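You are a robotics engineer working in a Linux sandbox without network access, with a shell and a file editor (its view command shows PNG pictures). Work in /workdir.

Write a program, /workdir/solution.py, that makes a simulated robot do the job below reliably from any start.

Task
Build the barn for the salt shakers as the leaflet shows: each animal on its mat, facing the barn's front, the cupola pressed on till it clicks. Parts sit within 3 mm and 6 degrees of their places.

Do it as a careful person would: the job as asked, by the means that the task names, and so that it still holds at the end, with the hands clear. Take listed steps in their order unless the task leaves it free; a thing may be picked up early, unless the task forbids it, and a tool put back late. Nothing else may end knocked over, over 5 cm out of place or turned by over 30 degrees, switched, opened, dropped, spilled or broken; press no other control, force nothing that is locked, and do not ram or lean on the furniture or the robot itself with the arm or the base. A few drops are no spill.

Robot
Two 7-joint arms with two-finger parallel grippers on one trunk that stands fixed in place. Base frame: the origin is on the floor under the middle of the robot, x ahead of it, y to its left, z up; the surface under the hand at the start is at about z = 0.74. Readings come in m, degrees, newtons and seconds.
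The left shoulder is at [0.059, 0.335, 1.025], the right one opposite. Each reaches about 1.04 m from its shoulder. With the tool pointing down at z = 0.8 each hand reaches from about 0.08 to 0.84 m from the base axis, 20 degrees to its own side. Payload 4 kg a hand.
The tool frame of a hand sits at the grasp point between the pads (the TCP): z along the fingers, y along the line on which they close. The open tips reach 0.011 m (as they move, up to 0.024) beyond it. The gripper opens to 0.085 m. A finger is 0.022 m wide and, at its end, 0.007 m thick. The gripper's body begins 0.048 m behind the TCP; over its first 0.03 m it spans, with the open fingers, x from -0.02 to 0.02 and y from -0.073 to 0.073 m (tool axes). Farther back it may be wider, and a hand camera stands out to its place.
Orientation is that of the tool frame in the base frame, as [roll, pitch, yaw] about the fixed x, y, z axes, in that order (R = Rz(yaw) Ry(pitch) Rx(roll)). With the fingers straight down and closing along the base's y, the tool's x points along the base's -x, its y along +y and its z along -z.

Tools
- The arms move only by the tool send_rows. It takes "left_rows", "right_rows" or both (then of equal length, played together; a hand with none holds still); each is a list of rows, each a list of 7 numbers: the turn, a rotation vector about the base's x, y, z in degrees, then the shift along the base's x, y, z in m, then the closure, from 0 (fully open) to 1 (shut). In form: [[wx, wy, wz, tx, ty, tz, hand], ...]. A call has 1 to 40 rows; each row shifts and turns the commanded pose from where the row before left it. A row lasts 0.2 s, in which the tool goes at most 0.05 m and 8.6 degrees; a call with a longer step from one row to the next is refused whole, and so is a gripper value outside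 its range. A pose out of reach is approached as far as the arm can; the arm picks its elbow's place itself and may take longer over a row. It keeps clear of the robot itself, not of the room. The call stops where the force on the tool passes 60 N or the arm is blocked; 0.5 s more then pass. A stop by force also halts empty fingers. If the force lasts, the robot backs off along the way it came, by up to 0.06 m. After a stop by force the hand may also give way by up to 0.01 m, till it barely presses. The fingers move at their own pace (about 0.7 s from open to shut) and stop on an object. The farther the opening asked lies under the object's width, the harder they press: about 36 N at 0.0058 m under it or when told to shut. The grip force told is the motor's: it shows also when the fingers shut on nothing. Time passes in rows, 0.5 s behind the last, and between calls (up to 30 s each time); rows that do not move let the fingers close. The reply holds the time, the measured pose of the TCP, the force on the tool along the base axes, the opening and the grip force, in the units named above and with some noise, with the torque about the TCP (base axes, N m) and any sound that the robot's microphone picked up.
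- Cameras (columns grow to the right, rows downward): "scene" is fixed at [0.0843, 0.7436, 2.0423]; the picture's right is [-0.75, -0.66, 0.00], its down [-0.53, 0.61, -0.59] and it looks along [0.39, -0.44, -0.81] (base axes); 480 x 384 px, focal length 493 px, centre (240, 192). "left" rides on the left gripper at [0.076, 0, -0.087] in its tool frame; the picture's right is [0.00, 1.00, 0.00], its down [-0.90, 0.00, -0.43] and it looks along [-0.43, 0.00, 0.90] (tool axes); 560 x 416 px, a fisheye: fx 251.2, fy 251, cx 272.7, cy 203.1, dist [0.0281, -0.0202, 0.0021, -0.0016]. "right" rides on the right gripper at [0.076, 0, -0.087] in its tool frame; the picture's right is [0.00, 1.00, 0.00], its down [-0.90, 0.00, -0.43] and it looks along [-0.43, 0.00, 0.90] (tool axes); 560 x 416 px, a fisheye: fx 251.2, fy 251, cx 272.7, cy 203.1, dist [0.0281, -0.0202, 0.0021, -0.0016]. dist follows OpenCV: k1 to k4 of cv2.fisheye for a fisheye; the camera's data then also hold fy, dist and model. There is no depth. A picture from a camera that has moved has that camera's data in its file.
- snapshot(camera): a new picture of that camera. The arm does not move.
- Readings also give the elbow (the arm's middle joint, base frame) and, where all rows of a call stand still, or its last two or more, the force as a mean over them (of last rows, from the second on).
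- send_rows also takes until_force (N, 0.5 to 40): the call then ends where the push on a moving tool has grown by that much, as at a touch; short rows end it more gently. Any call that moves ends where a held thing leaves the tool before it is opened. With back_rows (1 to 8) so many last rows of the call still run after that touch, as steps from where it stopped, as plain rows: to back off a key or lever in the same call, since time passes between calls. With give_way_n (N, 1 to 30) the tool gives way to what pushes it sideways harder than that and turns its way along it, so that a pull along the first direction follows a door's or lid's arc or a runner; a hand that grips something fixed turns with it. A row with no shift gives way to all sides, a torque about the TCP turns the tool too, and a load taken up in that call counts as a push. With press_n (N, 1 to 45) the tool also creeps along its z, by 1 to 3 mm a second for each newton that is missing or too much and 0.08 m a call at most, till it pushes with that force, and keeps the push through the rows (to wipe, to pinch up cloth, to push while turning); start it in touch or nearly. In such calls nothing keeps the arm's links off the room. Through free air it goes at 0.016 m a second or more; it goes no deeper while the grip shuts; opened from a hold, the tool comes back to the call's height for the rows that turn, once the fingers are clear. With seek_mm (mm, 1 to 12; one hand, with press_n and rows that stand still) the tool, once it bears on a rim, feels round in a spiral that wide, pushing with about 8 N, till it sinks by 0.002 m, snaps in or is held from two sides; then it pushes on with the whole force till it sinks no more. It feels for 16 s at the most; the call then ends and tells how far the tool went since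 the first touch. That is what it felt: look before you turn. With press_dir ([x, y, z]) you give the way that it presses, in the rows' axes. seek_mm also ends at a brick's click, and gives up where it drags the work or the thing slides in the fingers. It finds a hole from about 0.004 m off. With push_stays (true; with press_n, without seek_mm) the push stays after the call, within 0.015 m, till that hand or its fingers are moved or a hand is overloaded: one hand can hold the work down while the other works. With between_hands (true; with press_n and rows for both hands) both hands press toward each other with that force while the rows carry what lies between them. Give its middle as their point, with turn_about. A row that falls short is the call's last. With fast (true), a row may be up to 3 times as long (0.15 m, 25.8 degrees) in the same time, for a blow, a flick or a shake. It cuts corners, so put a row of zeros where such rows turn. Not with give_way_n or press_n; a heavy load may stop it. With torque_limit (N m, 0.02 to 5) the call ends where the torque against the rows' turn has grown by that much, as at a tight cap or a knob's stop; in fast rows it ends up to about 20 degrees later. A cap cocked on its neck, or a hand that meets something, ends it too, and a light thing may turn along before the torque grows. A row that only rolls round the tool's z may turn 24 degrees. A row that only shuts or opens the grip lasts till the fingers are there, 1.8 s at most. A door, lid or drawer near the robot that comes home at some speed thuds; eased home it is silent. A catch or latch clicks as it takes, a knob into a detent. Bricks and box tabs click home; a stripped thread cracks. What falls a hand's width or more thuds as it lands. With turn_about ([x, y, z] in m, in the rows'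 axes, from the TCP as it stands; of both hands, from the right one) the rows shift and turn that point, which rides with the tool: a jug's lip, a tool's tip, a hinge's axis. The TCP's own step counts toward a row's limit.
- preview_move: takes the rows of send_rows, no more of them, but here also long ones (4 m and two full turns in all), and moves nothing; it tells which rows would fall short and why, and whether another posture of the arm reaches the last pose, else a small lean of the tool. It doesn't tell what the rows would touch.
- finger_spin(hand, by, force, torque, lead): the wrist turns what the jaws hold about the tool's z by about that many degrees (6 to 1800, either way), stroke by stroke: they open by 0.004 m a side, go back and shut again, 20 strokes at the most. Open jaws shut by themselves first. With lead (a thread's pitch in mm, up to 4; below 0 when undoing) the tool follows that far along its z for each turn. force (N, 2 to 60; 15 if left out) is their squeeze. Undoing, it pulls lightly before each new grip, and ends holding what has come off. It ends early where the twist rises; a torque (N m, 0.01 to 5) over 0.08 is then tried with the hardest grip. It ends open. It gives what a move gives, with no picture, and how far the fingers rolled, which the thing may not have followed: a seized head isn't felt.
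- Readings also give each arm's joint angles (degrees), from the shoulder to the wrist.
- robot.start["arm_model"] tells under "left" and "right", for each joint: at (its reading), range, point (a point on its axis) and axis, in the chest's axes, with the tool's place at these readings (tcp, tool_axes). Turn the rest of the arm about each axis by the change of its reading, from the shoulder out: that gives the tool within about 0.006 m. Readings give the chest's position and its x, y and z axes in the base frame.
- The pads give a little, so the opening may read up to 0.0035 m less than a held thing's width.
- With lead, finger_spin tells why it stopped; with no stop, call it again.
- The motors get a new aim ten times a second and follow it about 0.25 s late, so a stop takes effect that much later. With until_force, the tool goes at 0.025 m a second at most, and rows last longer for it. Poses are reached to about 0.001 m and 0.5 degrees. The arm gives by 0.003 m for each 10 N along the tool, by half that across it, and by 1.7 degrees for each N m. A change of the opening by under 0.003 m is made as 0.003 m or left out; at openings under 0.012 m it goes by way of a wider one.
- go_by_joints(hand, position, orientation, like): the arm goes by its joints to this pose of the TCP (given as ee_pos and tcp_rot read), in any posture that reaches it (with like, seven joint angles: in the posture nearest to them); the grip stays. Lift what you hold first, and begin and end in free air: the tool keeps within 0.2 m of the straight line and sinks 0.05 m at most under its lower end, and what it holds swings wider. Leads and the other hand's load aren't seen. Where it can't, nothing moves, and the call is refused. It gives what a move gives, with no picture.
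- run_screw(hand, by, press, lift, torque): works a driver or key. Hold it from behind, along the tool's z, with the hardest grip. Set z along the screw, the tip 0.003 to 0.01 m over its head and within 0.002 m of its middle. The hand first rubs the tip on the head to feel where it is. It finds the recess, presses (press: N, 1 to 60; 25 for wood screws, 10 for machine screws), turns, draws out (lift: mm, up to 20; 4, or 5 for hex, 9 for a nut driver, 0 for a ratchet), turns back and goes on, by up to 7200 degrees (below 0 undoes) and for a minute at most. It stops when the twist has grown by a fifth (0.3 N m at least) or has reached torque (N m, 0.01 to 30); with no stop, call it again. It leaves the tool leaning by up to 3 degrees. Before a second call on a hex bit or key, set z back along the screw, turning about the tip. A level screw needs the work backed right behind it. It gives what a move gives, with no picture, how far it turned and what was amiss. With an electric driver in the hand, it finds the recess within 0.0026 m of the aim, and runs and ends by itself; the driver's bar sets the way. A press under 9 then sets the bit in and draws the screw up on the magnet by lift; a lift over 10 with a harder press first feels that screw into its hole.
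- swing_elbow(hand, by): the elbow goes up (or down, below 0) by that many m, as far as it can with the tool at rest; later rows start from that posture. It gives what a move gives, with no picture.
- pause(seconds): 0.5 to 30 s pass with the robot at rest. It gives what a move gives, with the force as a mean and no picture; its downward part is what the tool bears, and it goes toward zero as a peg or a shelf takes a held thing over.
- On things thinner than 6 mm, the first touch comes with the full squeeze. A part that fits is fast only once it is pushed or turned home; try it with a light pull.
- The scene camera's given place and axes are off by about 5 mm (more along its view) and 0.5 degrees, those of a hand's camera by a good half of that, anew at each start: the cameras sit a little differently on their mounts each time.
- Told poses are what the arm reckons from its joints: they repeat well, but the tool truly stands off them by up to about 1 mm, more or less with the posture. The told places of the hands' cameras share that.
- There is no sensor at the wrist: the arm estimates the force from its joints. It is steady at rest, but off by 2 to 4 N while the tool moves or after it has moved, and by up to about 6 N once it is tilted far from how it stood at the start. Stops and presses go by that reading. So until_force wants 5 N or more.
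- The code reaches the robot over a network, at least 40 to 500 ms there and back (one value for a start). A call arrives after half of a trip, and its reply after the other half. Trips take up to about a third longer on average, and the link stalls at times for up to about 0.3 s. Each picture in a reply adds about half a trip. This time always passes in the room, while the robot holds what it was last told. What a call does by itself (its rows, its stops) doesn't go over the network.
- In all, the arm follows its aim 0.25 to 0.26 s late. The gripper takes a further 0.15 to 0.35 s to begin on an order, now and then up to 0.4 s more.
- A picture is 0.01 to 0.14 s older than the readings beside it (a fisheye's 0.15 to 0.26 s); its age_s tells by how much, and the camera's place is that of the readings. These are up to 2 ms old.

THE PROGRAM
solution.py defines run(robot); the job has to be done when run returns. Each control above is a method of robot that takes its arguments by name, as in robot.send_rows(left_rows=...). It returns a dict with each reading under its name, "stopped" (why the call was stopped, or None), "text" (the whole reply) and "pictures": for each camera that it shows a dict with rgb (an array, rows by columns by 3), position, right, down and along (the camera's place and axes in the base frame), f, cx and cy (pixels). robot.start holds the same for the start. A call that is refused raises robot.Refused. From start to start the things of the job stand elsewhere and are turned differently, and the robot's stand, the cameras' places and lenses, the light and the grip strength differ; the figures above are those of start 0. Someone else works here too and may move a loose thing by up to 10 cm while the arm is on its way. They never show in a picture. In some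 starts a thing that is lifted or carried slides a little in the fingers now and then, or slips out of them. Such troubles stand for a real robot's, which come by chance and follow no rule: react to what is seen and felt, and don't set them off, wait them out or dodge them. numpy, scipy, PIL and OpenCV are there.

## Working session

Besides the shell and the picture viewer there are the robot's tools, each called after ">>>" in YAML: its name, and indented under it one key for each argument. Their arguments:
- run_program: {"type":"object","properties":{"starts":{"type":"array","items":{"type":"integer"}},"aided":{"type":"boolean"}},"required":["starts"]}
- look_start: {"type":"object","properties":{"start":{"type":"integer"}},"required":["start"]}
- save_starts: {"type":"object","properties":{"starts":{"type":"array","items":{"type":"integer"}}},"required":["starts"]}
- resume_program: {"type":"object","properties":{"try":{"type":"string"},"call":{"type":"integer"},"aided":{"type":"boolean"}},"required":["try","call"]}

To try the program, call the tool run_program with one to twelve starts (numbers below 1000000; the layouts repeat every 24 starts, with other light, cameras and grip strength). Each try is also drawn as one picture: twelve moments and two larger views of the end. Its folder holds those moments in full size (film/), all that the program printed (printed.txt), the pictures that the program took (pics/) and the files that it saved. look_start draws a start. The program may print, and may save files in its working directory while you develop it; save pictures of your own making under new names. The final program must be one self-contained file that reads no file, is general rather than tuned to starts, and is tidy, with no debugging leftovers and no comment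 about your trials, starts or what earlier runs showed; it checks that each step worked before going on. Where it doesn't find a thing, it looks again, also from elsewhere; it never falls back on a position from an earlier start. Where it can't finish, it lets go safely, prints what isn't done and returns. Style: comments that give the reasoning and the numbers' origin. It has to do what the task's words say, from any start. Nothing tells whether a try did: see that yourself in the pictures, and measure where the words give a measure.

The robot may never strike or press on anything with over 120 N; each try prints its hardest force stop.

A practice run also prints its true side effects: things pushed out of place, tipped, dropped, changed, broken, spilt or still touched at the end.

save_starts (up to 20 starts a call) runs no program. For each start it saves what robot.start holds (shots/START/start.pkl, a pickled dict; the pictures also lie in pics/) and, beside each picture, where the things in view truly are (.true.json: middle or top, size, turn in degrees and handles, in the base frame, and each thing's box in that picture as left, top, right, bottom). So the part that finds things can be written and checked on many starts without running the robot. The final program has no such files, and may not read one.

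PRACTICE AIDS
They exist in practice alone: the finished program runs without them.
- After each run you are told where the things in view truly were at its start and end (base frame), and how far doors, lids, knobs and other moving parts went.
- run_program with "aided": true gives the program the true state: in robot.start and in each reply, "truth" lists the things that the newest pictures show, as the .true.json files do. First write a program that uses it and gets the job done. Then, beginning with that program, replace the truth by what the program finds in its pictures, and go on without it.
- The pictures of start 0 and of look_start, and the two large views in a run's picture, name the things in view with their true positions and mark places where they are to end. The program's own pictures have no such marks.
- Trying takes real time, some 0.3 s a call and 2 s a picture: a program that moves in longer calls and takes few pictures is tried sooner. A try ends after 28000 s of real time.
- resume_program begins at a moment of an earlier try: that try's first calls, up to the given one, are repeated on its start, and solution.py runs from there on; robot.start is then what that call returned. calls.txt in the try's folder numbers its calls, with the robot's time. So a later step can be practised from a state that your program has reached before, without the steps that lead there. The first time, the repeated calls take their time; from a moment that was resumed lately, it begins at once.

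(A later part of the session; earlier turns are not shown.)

```bash
cd /workdir; ls; cat build.py; wc -l src/*.py
```

```text
build.py
dev
e.py
mont.py
pics
runs
shots
solution.py
src
src_020
src_022
src_023
src_r1
src_v1
start0
t.py
t2.py
v
"python build.py [dev [stop=NAME] [test=NAME] [resume=RUN:KEY[:k]]]"
import sys,glob,pickle,base64
s=''.join(open(f).read() for f in sorted(glob.glob('/workdir/src/*.py')))
a=dict(x.split('=') for x in sys.argv[2:])
if sys.argv[1:2]==['dev']:
    o=open('/workdir/dev/overlay.py').read()
    if 'stop' in a: o=o.replace('_STOP = None','_STOP = %r'%a['stop'])
    if 'drops' in a: o=o.replace('_DROPS = None','_DROPS = '+a['drops'])
    if 'test' in a: o=o.replace('_TEST = None','_TEST = %r'%open('/workdir/dev/test_%s.py'%a['test']).read())
    if 'resume' in a:
        run,key,*k=a['resume'].split(':'); c=pickle.load(open(f'/workdir/runs/{run}/dev.pkl','rb'))['ckpt']
        item=[i for i in c.items() if i[0][1]==key][int(k[0]) if k else 0]; print('resume at call',item[0][0])
        o=o.replace('_RESUME = None','_RESUME = %r'%base64.b64encode(pickle.dumps(item)).decode())
    s+=o
open('/workdir/solution.py','w').write(s); compile(s,'solution.py','exec'); print(len(s.splitlines()),'lines')
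   259 src/a_geometry.py
   221 src/b_shapes.py
   248 src/c_vision.py
   129 src/d_search.py
   250 src/e_arm.py
   302 src/f_grasps.py
   325 src/g_scene.py
   525 src/h_handling.py
   330 src/i_task.py
  2589 total
```

```bash
cd /workdir; cat src/a_geometry.py src/b_shapes.py | head -c 29000
```

```text
import collections
import contextlib
import copy
import functools
import itertools
import math

import cv2
import numpy as np
from scipy import fft
from scipy.spatial import ConvexHull
from scipy.spatial.transform import Rotation

# ----------------------------------------------------------------------------
# Poses and solids. All lengths are mm and all angles degrees; a pose is a 4x4.
# ----------------------------------------------------------------------------


def pose(x=0.0, y=0.0, z=0.0, yaw=0.0, pitch=0.0, roll=0.0):
    (ca, sa), (cb, sb), (cc, sc) = ((math.cos(a), math.sin(a)) for a in map(math.radians, (yaw, pitch, roll)))
    return np.array([[ca * cb, ca * sb * sc - sa * cc, ca * sb * cc + sa * sc, x],
                     [sa * cb, sa * sb * sc + ca * cc, sa * sb * cc - ca * sc, y],
                     [-sb, cb * sc, cb * cc, z], [0, 0, 0, 1]])


def frame(origin, axes):
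    T = np.eye(4)
    T[:3, :3], T[:3, 3] = axes, origin
    return T


def inv(T):
    return np.linalg.inv(T)     # transposing would let rounding errors grow from move to move


def apply(T, points):
    return np.asarray(points, float) @ T[:3, :3].T + T[:3, 3]


def shifted(T, by):
    return frame(T[:3, 3] + by, T[:3, :3])


def raised(T, by):
    return shifted(T, (0, 0, by))


def spin(rotvec):
    return cv2.Rodrigues(np.radians(np.array(rotvec, float)))[0]


def turn_between(A, B):
    """The rotation vector, in the outer axes, that turns pose A into pose B."""
    return Rotation.from_matrix(B[:3, :3] @ A[:3, :3].T).as_rotvec(degrees=True)


def apart(A, B):
    """Distance and angle between two poses."""
    return norm(B[:3, 3] - A[:3, 3]), norm(turn_between(A, B))


def within(A, B, distance, turn):
    return bool(np.all(np.less(apart(A, B), (distance, turn))))


def heading(T):
    return math.degrees(math.atan2(T[1, 0], T[0, 0]))


def wrap(angle):
    return (angle + 180) % 360 - 180


def norm(v):
    return float(np.linalg.norm(v))


def unit(v):
    return np.asarray(v, float) / norm(v)


def angle(u, v):
    return math.degrees(math.acos(min(max(unit(u) @ unit(v), -1), 1)))


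def bounds(things):
    """The low and the high corner of the box round some (shape, pose) things."""
    points = np.concatenate([apply(T, shape.skin(12)) for shape, T in things])
    return points.min(0), points.max(0)


def between(A, B, step, turn):
    """Poses from after A up to B on the straight way, at most a step and a turn apart."""
    count = max(1, *np.ceil(np.divide(apart(A, B), (step, turn))))
    shift, rotvec = B[:3, 3] - A[:3, 3], turn_between(A, B)
    return [frame(A[:3, 3] + t * shift, spin(t * rotvec) @ A[:3, :3]) for t in np.arange(1, count + 1) / count]


class Hull:
    """A convex solid with flat faces. As paint it only recolours what it encloses."""

    def __init__(self, points, colour, paint=False):
        hull = ConvexHull(points)
        planes = np.unique(hull.equations.round(5), axis=0)
        self.normals, self.offsets = planes[:, :3], -planes[:, 3]
        self.corners = hull.points[hull.vertices]
        self.triangles = hull.points[hull.simplices]
        self.colour, self.paint = np.float32(colour), paint

    def outside(self, points):
        """How far the points are outside (a lower bound); negative inside."""
        return (self.normals @ points.T - self.offsets[:, None]).max(0)

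    def skin(self, step):
        """Points all over the surface, about a step apart."""
        points = []
        for a, b, c in self.triangles:
            n = int(max(norm(b - a), norm(c - a), norm(c - b)) / step) + 1
            i, j = np.tril_indices(n + 1)
            points.append(a + np.outer(i, b - a) / n + np.outer(j, c - b) / n)
        return np.concatenate(points)

    def cast(self, eye, x, y):
        """Inverse depth (0 for a miss) and normal of what the rays (x, y, 1) of a
        pinhole at the pose `eye` hit. A plane's inverse depth is linear in x and y."""
        gaps = self.offsets - self.normals @ eye[:3, 3]
        front = gaps < 0
        if not front.any():
            return None
        k = np.float32(self.normals @ eye[:3, :3] / np.where(gaps == 0, 1e-6, gaps)[:, None])[:, :, None, None]
        planes = k[:, 0] * x + (k[:, 1] * y + k[:, 2])
        entries = planes[front]
        near = entries.min(0)
        hit = near > planes[~front].max(0, initial=0)
        return near * hit, lambda where: self.normals[front][entries[:, where].argmin(0)]


class Egg:
    """An ellipsoid, turned about its centre by roll, pitch and yaw."""

    def __init__(self, centre, radii, colour, roll=0, pitch=0, yaw=0, paint=False):
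        self.centre, self.radii = np.array(centre, float), np.array(radii, float)
        self.axes = pose(yaw=yaw, pitch=pitch, roll=roll)[:3, :3]
        self.squash = (self.axes / self.radii).T        # maps it onto the unit ball
        self.corners = self.centre + np.array(list(itertools.product(*zip(-self.radii, self.radii)))) @ self.axes.T
        self.colour, self.paint = np.float32(colour), paint

    def outside(self, points):
        q = (points - self.centre) @ self.squash.T
        size = np.linalg.norm(q, axis=-1) + 1e-9
        return size * (size - 1) / (np.linalg.norm(q / self.radii, axis=-1) + 1e-9)

    def skin(self, step):
        n = int(13 * (self.radii.max() / step) ** 2) + 12
        z = np.linspace(-1, 1, n)
        turn, r = 2.39996 * np.arange(n), np.sqrt(1 - z * z)       # the golden angle spreads them evenly
        return self.centre + (np.c_[r * np.cos(turn), r * np.sin(turn), z] * self.radii) @ self.axes.T

    def cast(self, eye, x, y):
        start = self.squash @ (eye[:3, 3] - self.centre)
        far = start @ start - 1
        if far <= 0:
            return None
        rays = [m[0] * x + (m[1] * y + m[2]) for m in self.squash @ eye[:3, :3]]
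        along = -sum(s * r for s, r in zip(start, rays))
        root = along * along - far * sum(r * r for r in rays)
        near = np.float32((along + np.sqrt(np.abs(root))) / far * ((root > 0) & (along > 0)))

        def normal(where):
            n = (start + np.stack([r[where] for r in rays], -1) / near[where][:, None]) @ self.squash
            return n / np.linalg.norm(n, axis=1, keepdims=True)
        return near, normal


def box(x, y, z, colour, paint=False):
    """A box; each extent is a (low, high) pair, or a full size about zero."""
    return Hull(list(itertools.product(*[(-e / 2, e / 2) if np.isscalar(e) else e for e in (x, y, z)])), colour, paint)


def around(middle, size):
    return middle - size / 2, middle + size / 2


def plate(outline, thickness, colour, paint=False):
    """An (x, z) outline given a thickness along y."""
    sides = (-thickness / 2, thickness / 2) if np.isscalar(thickness) else thickness
    return Hull([(x, y, z) for x, z in outline for y in sides], colour, paint)


def mirrored(outline):
    return list(outline) + [(-x, z) for x, z in outline]


def lathe(profile, colour, x=0, y=0, sides=24, paint=False):
    """A round solid about an upright axis, from (radius, z) pairs."""
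    turns = np.arange(sides) * 2 * np.pi / sides
    grow = 2 / (1 + math.cos(math.pi / sides))      # so that the polygon has the circle's mean width
    return Hull([(x + grow * r * math.cos(a), y + grow * r * math.sin(a), z) for r, z in profile for a in turns],
                colour, paint)


class Shape:
    """A rigid thing made of solids."""

    def __init__(self, *solids, shaded=True):
        self.solids, self.shaded = solids, shaded
        self.matter = [s for s in solids if not s.paint]
        corners = np.concatenate([s.corners for s in self.matter])
        self.low, self.high = corners.min(0), corners.max(0)
        self.corners = np.array(list(itertools.product(*zip(self.low, self.high))))
        self.middle, self.radius = (self.low + self.high) / 2, norm(self.high - self.low) / 2
        self.lows, self.highs = (np.array([end(s.corners, axis=0) for s in self.matter]) for end in (np.min, np.max))
        self.skins = {}

    def outside(self, points):
        return np.min([s.outside(points) for s in self.matter], axis=0)

    def nearest(self, points, limit):
        """The least distance of any of the points, if that is under the limit."""
        far = max(limit, 0)
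        for axis in (2, 1, 0):
            points = points[np.abs(points[:, axis] - self.middle[axis]) < self.high[axis] - self.middle[axis] + far]
            if not len(points):
                return limit
        near = np.all((self.lows < points.max(0) + far) & (self.highs > points.min(0) - far), axis=1)
        return min((self.matter[index].outside(points).min() for index in np.flatnonzero(near)), default=limit)

    def skin(self, step):
        """Points all over the surface. The corners come first, so that thinning out keeps them."""
        if step not in self.skins:
            points = np.concatenate([s.corners for s in self.matter] + [s.skin(step) for s in self.matter])
            points = points[np.abs(self.outside(points)) < 0.5]
            self.skins[step] = points[np.unique(np.round(points / (0.6 * step)), axis=0, return_index=True)[1]]
        return self.skins[step]


class Room:
    """Things, as (shape, pose), to keep clear of."""

    def __init__(self, things):
        self.things = [(shape, inv(T)) for shape, T in things]
        corners = np.array([apply(T, shape.corners) for shape, T in things]).reshape(-1, 8, 3)
        self.low, self.high = corners.min(1), corners.max(1)

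    def gaps(self, things, limit):
        """The distance, up to a limit, of each pair that may be nearer than that; below 0 where they overlap."""
        far = max(limit, 0)
        for shape, T in things:
            corners = apply(T, shape.corners)
            for index in np.flatnonzero(np.all((self.low < corners.max(0) + far) & (self.high > corners.min(0) - far), axis=1)):
                other, back = self.things[index]
                skin = shape.skin(12 if limit >= 15 else max(2.5, round(shape.radius / 25)))
                yield other.nearest(apply(back @ T, skin), limit)

    def gap(self, things, limit):
        return min([limit, *self.gaps(things, limit)])

    def clears(self, things, gap):
        return all(found >= gap for found in self.gaps(things, gap))


# ----------------------------------------------------------------------------
# The kit, measured with the hand cameras.
# ----------------------------------------------------------------------------

TABLE_Z = 740
TABLE_GREY = (170, 170, 170)
TABLE = Shape(box(4000, 4000, (-200, 0), TABLE_GREY)), pose(z=TABLE_Z)
GREEN, YELLOW, RED, TRIM = (80, 115, 62), (195, 160, 70), (145, 50, 45), (225, 215, 200)
WOOD, BOARD, SLATE, BLACK, GOLD = (200, 160, 108), (148, 118, 88), (79, 81, 87), (40, 40, 40), (210, 172, 80)

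TAB = 10
STALL, SIDE, MAT_Y, BACK_Y, GATE_Y = 83.2, 124.7, 4.5, 46, -39.5


def slot(x, y, length, width, top, colour):
    return box(around(x, length), around(y, width), around(top, 1), colour, paint=True)


def mat(x, y, top, colour):
    return Egg((x, y, top), (22, 22, 0.5), colour, paint=True)


def pair(centre, radii, colour, roll=0, pitch=0, yaw=0, paint=False):
    """An ellipsoid and its mirror image in the plane x = 0."""
    return [Egg(np.multiply(centre, (side, 1, 1)), radii, colour, roll, side * pitch, side * yaw, paint) for side in (-1, 1)]


def ball(centre, radius, colour):
    return Egg(centre, (radius,) * 3, colour)


def tab(x, width, thickness, colour):
    return box(around(x, width), thickness, (-TAB, 0), colour)


def bar(a, b, width, thickness, colour=TRIM):
    """A strip of trim from a to b (x, z), on both faces of a plate."""
    side = unit((a[1] - b[1], b[0] - a[0])) * width / 2
    return plate([np.add(end, sign * side) for end in (a, b) for sign in (-1, 1)], thickness + 1, colour, paint=True)


def framed(x, width, low, high, strip, thickness, crossed):
    inner = around(x, width - 2 * strip), (low + strip, high - strip)
    (x0, x1), (z0, z1) = inner
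    bars = [((x0, z0), (x1, z1)), ((x0, z1), (x1, z0))] if crossed else [((x, z0), (x, z1))]
    return [box(around(x, width), thickness + 1, (low, high), TRIM, paint=True),
            box(inner[0], thickness + 1, inner[1], RED, paint=True), *(bar(a, b, strip, thickness) for a, b in bars)]


PIT = (30, 40, 26)
BASE = Shape(box(296, 132, (-18, 0), GREEN),
             *(slot(x, BACK_Y, 31, 9, 0, PIT) for x in (-STALL, STALL)),
             *(slot(x, MAT_Y, 9, 41, 0, PIT) for x in (-SIDE, -STALL / 2, STALL / 2, SIDE)),
             *(slot(x, GATE_Y, 31, 7, 0, PIT) for x in (-STALL, 0, STALL)),
             *(mat(x, MAT_Y, 0, YELLOW) for x in (-STALL, 0, STALL)))

WALL_HIGH = 90
BACK_WALL = Shape(box(257, 8, (0, 89), RED), *(tab(x, 30, 8, RED) for x in (-STALL, STALL)),
                  *(s for x in (-STALL, 0, STALL) for s in framed(x, 35.6, 43.9, 77.2, 3.3, 8, crossed=False)))
END_WALL = Shape(box(72, 8, (0, WALL_HIGH), RED), tab(0, 40, 8, RED), box(23.3, 8, (WALL_HIGH, 98), RED),
                 *framed(0, 69.5, 1.5, 88.5, 5.3, 8, crossed=True))
DIVIDER = Shape(box(72, 8, (0, 50), WOOD), tab(0, 40, 8, WOOD))
GATE = Shape(box(67.6, 6, (0, 28), RED), tab(0, 30, 6, RED), *framed(0, 65.5, 1, 27, 3.5, 6, crossed=True))
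GABLE = Shape(plate(mirrored([(95, 0), (95, 19), (69, 78.7), (0, 108.5)]), 6, RED),
              *(tab(x, 30, 6, RED) for x in (-50, 50)), *framed(0, 32, 57.7, 89.2, 3.7, 6, crossed=True))
RAIL = Shape(box(170, 6, (0, 5), TRIM), box(170, 6, (16, 22), TRIM), *(tab(x, 30, 6, TRIM) for x in (-50, 50)),
             *(box(around(x, 6), 5, (0, 20), TRIM) for x in np.linspace(-81, 81, 9)))
LOFT_THICK, LOFT_MAT, LOFT_SLOT_Y, EAVE_X = 12, 40, 38, 105.3
KNOT = (70, 55, 40)
LOFT = Shape(box(276, 102, (-LOFT_THICK, 0), WOOD), box(10, 40, (0, 28), WOOD),
             *(s for side in (-1, 1) for s in (
                 slot(side * SIDE, 0, 9, 25, 0, KNOT), slot(side * EAVE_X, 0, 9, 61, 0, KNOT),
                 slot(side * 50, LOFT_SLOT_Y, 31, 7, 0, KNOT), slot(side * 50, -LOFT_SLOT_Y, 31, 7, 0, KNOT),
                 mat(side * LOFT_MAT, 0, 0, YELLOW))))


def gambrel(thickness, y, colour):
    eave, knee, ridge = np.array([(114, 10), (78.7, 89), (0, 123.4)])
    inner = [corner - thickness * np.array(way) for corner, way in ((eave, (1.08, 0)), (knee, (0.66, 0.8)), (ridge, (0, 1.08)))]
    return [plate(np.multiply(outline, (side, 1)), y, colour) for side in (-1, 1)
            for outline in ([eave, knee, *inner[:2]], [knee, ridge, *inner[1:]])]


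PLINTH = 140
ROOF = Shape(*gambrel(5, 93, SLATE), *gambrel(7.5, (-48.6, -46.5), TRIM), *gambrel(7.5, (46.5, 48.6), TRIM),
             *(box(around(x, 16), 94, (0, 13), TRIM) for x in (-EAVE_X, EAVE_X)),
             *(box(around(x, 8), 60, (-TAB, 0), WOOD) for x in (-EAVE_X, EAVE_X)),
             box(32, 32, (110, PLINTH), TRIM), lathe([(5, 130), (5, 147), (4, 149)], BOARD))
RACK_HOLE = 118.5
RACK = Shape(box(270, 290, (-16, 0), BOARD), slot(RACK_HOLE, 0, 7.7, 7.7, 0, BLACK))
RACK_PLACES = {"back wall": (0, 125), "gable": (0, 75), "left end wall": (-55, 25), "right end wall": (55, 25),
               "left divider": (-55, -25), "right divider": (55, -25),
               "left gate": (-98, -75), "middle gate": (0, -75), "right gate": (98, -75), "rail": (0, -125)}


def legs(x, y, radius, high, colour):
    return [lathe([(radius, 0), (radius, high)], colour, i * x, j * y, sides=8) for i in (-1, 1) for j in (-1, 1)]


def eyes(x, y, z):
    return pair((x, y, z), (1.5, 1.5, 1.5), BLACK)


def holes(y, z, colour):
    return Egg((0, y, z), (4.2, 0.8, 2), np.multiply(colour, 0.55), paint=True)


# An animal's origin lies under the middle of its body, and it faces its own -y, as the barn does.
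HIDE, SPOT, PINK, BROWN, DARK_BROWN = (215, 212, 205), (70, 68, 68), (196, 135, 142), (112, 84, 64), (85, 66, 52)
ORANGE, FUR = (172, 105, 55), (122, 122, 125)
COW = Shape(Egg((0, 0, 30.2), (12.9, 18, 13), HIDE), ball((0, -16.5, 46.9), 10.4, HIDE), *legs(8.6, 9.6, 3.8, 22, HIDE),
            *pair((13.4, -14.7, 50.8), (4.9, 1.8, 2.7), HIDE), *pair((5.5, -15.7, 58.8), (1.4, 1.4, 5.4), (205, 192, 162), pitch=27),
            Egg((0, -25.7, 44.3), (6.5, 3.7, 4.6), PINK), *eyes(5.1, -24.6, 51.6), ball((0, -20.6, 34.3), 3.1, RED),
            Egg((0, 18.8, 25.7), (1.3, 1.3, 8.7), HIDE), holes(2.7, 42.5, HIDE), ball((0, 2.5, 17.9), 4.3, PINK),
            *(Egg(at, radii, SPOT, paint=True) for at, radii in (
                ((2.5, 13.6, 35.7), (6.6, 3.3, 7.2)), ((-8.9, -0.7, 21.2), (4.8, 8.4, 6.6)), ((-7.7, -14.4, 26.7), (4.8,) * 3),
                ((7.7, -12.5, 33.7), (8.1,) * 3), ((5.8, 10.8, 8.1), (5.7, 5.3, 10.7)), ((-8.3, 8.7, 10.6), (5.4, 4.8, 12.8)))))
PIG = Shape(Egg((0, 0, 22.8), (15, 18.4, 13.8), PINK), Egg((0, -16.1, 25.8), (10.4, 9.3, 10.8), PINK),
            *legs(8.2, 10.5, 3.8, 15, (155, 110, 105)), *pair((7.5, -15.9, 36.4), (3.6, 1.9, 5.2), PINK, roll=20, pitch=23),
            Egg((0, -25, 22.8), (6.4, 3.4, 5), (195, 150, 145)), *eyes(5.2, -23.6, 30.5),
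            Egg((0, 19.5, 28.5), (1.2, 3.6, 3.9), PINK), holes(3.7, 36, PINK))
RABBIT = Shape(Egg((0, 0, 17.9), (14.8, 17.4, 15.7), FUR), lathe([(10.2, 0), (10.2, 5)], FUR, sides=16),
               Egg((0, -14.3, 35.6), (10.3, 11.6, 9.7), FUR), *pair((5, -8, 57.2), (3.5, 2.8, 16.5), FUR, roll=-15, pitch=7.4),
               *pair((13, 3.6, 12), (4.8, 10.3, 9.1), FUR), *pair((7.3, -16.9, 4), (4.6, 7.5, 3.7), FUR),
               ball((0, -25.8, 34.2), 1.8, PINK), *eyes(7.3, -21.2, 38.9), ball((0, 16.7, 12.2), 5.1, (180, 178, 170)),
               Egg((0, -10.9, 26.9), (9.8, 9.8, 2), YELLOW, roll=11), holes(3.3, 33.3, FUR))
HEN = Shape(Egg((0, 0, 18.8), (16.2, 19.7, 16.3), ORANGE), lathe([(10, 0), (10, 5)], ORANGE, sides=16),
            Egg((0, -11.4, 37.5), (8.3, 8.3, 15.7), ORANGE, roll=-6.7), Egg((0, -12.8, 54.6), (7.9, 8.8, 7.8), ORANGE),
            Egg((0, -23, 53.3), (2, 4.1, 2), YELLOW), *eyes(6.5, -17.4, 56.2), Egg((0, -20.5, 47), (1.8, 2.3, 4.2), RED),
            *(Egg((0, y, z), (1.6, 3.1, 4.4), RED) for y, z in ((-17.4, 62.7), (-12.9, 63.8), (-8.3, 62.8))),
            *pair((16.3, 2.7, 22.1), (3, 13.3, 8.4), (100, 74, 55)), Egg((0, 16.6, 38.3), (2.8, 4.5, 13), ORANGE, roll=-17),
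            *pair((6.4, 17.1, 34.5), (2.6, 4.2, 11.3), ORANGE, roll=-16, pitch=13), holes(3, 34.8, ORANGE))
OWL = Shape(lathe([(10, 0), (16.5, 9.5), (18.8, 20.3), (17.8, 34.7), (17.1, 51.8), (14.2, 58.4), (6.6, 64), (0, 64.6)], BROWN, sides=20),
            *pair((7.7, -15.6, 50), (7.6, 2.3, 7.6), TRIM), *pair((8, -17.2, 50), (4.3, 1.5, 4.3), ORANGE),
            *pair((7.6, -18.4, 49.8), (2.3, 1, 2.3), BLACK), Egg((0, -18.5, 42.8), (2, 2, 4.7), BLACK),
            *pair((11.5, -2.7, 65.1), (2.5, 2.4, 6.5), BROWN, pitch=23.4), *pair((17.7, 2.5, 27.4), (2.5, 10.8, 16.6), DARK_BROWN),
            *pair((5.3, -14.8, 2.1), (4.1, 5.2, 2.1), ORANGE), Egg((0, -14.3, 20.5), (12, 8, 12.5), TRIM, paint=True),
            holes(0, 64.6, BROWN))
CUPOLA_HIGH = 33
CUPOLA = Shape(lathe([(12.8, 0), (12.8, 22)], (125, 45, 40)), lathe([(16, 22), (16, 24.2), (6.3, CUPOLA_HIGH)], SLATE),
               Egg((0, 0, CUPOLA_HIGH), (4.8, 4.8, 0.5), (30, 30, 30), paint=True))
# The vane's origin is under its collar; its arrow points along its own x.
ARROW_Z, BRASS = 20.6, (145, 115, 58)
VANE = Shape(lathe([(1.4, -12.4), (2.7, -9), (2.7, ARROW_Z - 3)], BRASS, sides=12), lathe([(6, 0), (6, 2.5)], BRASS, sides=16),
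             *(plate([(x, ARROW_Z + side * z) for x, z in outline for side in (-1, 1)], 3, GOLD) for outline in
               ([(-26, 8), (-17, 8), (-13, 3)], [(-15, 3), (15, 3)], [(12, 8), (26.2, 0)])))


def leaflet(high):
    """The leaflet up to a height, with its sheet in the plane y = 0 and its pictures as blots."""
    blots = [(-163, 215, 35, 11), (-79, 228, 28, 12), (-82, 202, 35, 11), (0, 210, 34, 18), (81, 216, 32, 19), (163, 214, 40, 28),
             (-162, 126, 32, 19), (-81, 127, 34, 25), (0, 124, 28, 27), (81, 118, 38, 25), (163, 126, 32, 28),
             (-161, 38, 25, 29), (-81, 48, 7, 9), (-80, 12, 34, 10), (0, 10, 22, 10), (81, 38, 32, 30), (163, 43, 41, 18)]
    stand = Hull([(x, y, z) for x in (-170, 170) for y, z in ((3, 0), (3, high), (0.43 * high, 0.25 * high))], TABLE_GREY)
    return Shape(box(424, (0, 3), (0, high), (235, 228, 215)), stand,
                 *(Egg((x, 0, z), (rx, 1, rz), (125, 105, 88), paint=True) for x, z, rx, rz in blots))


ANIMALS = {"cow": COW, "pig": PIG, "rabbit": RABBIT, "hen": HEN, "owl": OWL}
SMALL = (*ANIMALS, "cupola", "vane")
SHAPES = {"base": BASE, "back wall": BACK_WALL, "gable": GABLE, "rail": RAIL, "rack": RACK, "loft": LOFT, "roof": ROOF,
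          "cupola": CUPOLA, "vane": VANE, "leaflet": leaflet(300), **ANIMALS,
          **dict.fromkeys(("left end wall", "right end wall"), END_WALL),
          **dict.fromkeys(("left divider", "right divider"), DIVIDER),
          **dict.fromkeys(("left gate", "middle gate", "right gate"), GATE)}


# ----------------------------------------------------------------------------
# The gripper, in its tool frame. It is drawn to hide what it hides, and its
# outline in its own camera's picture tells how that camera sits on its mount.
# ----------------------------------------------------------------------------

OPEN = 85.2
MOUNT = pose(76.4, 0, -87, pitch=-25.5) @ pose(yaw=90)     # the camera as the data sheet has it


def tip_rise(width):
    """How much farther than when open the fingers reach: they swing on links of 57.5 mm."""
    return math.sqrt(57.5 ** 2 - (37 + (width - OPEN) / 2) ** 2) - 44


def tip_reach(width):
    return 11 + tip_rise(width)


@functools.lru_cache(maxsize=None)
def gripper(width):
    swing = np.array([(width - OPEN) / 2, tip_rise(width)])
    turn = math.atan2(37, 44) - math.atan2(*(swing + (37, 44)))
    root, crank = np.array([13.2, -77.5]), np.array([30.6, -83.5])
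    inner, outer = swing + (50.2, -33.5), swing + (68.2, -40)
    knee = crank + spin((0, 0, math.degrees(turn)))[:2, :2] @ (31.5, -4.1)
    ring = np.array([(math.cos(a), math.sin(a)) for a in np.arange(16) * math.pi / 8])

    def link(a, b, radius):
        return np.r_[a + radius * ring, b + radius * ring]

    # Each piece: its half thickness along x and its (y, z) outline.
    pieces = [(7.1, swing + [(48, -35), (56, -35), (56, 4.6), (48, 4.6)]),
              (9.2, swing + [(50, -29.3), (68, -35.8), (68, -41.9), (46, -41.9)]),
              (12.15, link(inner, 0.6 * inner + 0.4 * root, 5.75)),
              (17.3, link(0.63 * inner + 0.37 * root, root, 5.95)),
              (12, link(outer, knee, 5.95)), (11, link(knee, crank, 6.5)),
              (8, [(0, -49.4), (8.2, -47.2), (15.95, -47.2), (15.95, -60), (0, -60)]),
              (10.9, [(0, -51.3), (15.95, -51.3), (20.15, -53.45), (26, -60), (0, -60)]),
              (7.7, [(0, -58), (20, -58), (32, -66), (44.6, -85), (0, -90)])]
    pad = np.add(mirrored([(10.9, -26.1), (10.9, 8.05), (7.9, 11.1)]), (0, swing[1]))
    pads = [plate(pad, side * (swing[0] + np.array([42.65, 49.25])), BLACK) for side in (-1, 1)]
    rest = [Hull([(x, side * y, z) for x in (-half, half) for y, z in outline], BLACK)
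            for half, outline in pieces for side in (-1, 1)]
    return Shape(*pads, *rest, shaded=False)


# What lies behind the gripper: the wrist, the gripper's housing, and the camera on its bracket.
SHELL = (205, 205, 205)
WRIST = Shape(lathe([(46, -355), (46, -140)], SHELL, sides=12), lathe([(38, -142), (38, -84)], BLACK, sides=12),
              box((-58, 0), 44, (-120, -79), BLACK), box((60, 102), 40, (-125, -78), BLACK), box((30, 62), 30, (-125, -95), BLACK))
UPPER_ARM, FOREARM, WRIST_BACK = 420, 315, 311      # shoulder to elbow to wrist to TCP, from the arm's model
LINKS = [Shape(lathe([(52, -45), (52, length + 45)], SHELL, sides=10)) for length in (UPPER_ARM, FOREARM)]
```

```bash
cd /workdir; (time python dev/mock.py 0 5 10 12 20 2>&1 | tail -20)
```

```text
0 OK base [590.  35. 760. -80.] moves 22 oneview 0 sim 1065s calls 325 pics 149 cpu 27s [(4.6, 'vane*')]
5 OK base [ 470.  -10.  760. -100.] moves 24 oneview 0 sim 1195s calls 349 pics 158 cpu 26s [(2.2, 'vane*'), (2.9, 'base')]
10 OK base [610. -85. 760. -90.] moves 21 oneview 0 sim 1025s calls 308 pics 143 cpu 22s [(2.2, 'gable'), (3.5, 'back wall'), (3.6, 'vane*')]
12 OK base [570.  80. 760. -90.] moves 23 oneview 0 sim 1121s calls 338 pics 154 cpu 49s [(2.7, 'vane'), (3.9, 'vane*')]
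20 OK base [ 470.  -25.  760. -110.] moves 24 oneview 0 sim 1155s calls 345 pics 158 cpu 26s [(2.9, 'vane*')]
real	2m29.467s
user	2m29.273s
sys	0m0.162s
```

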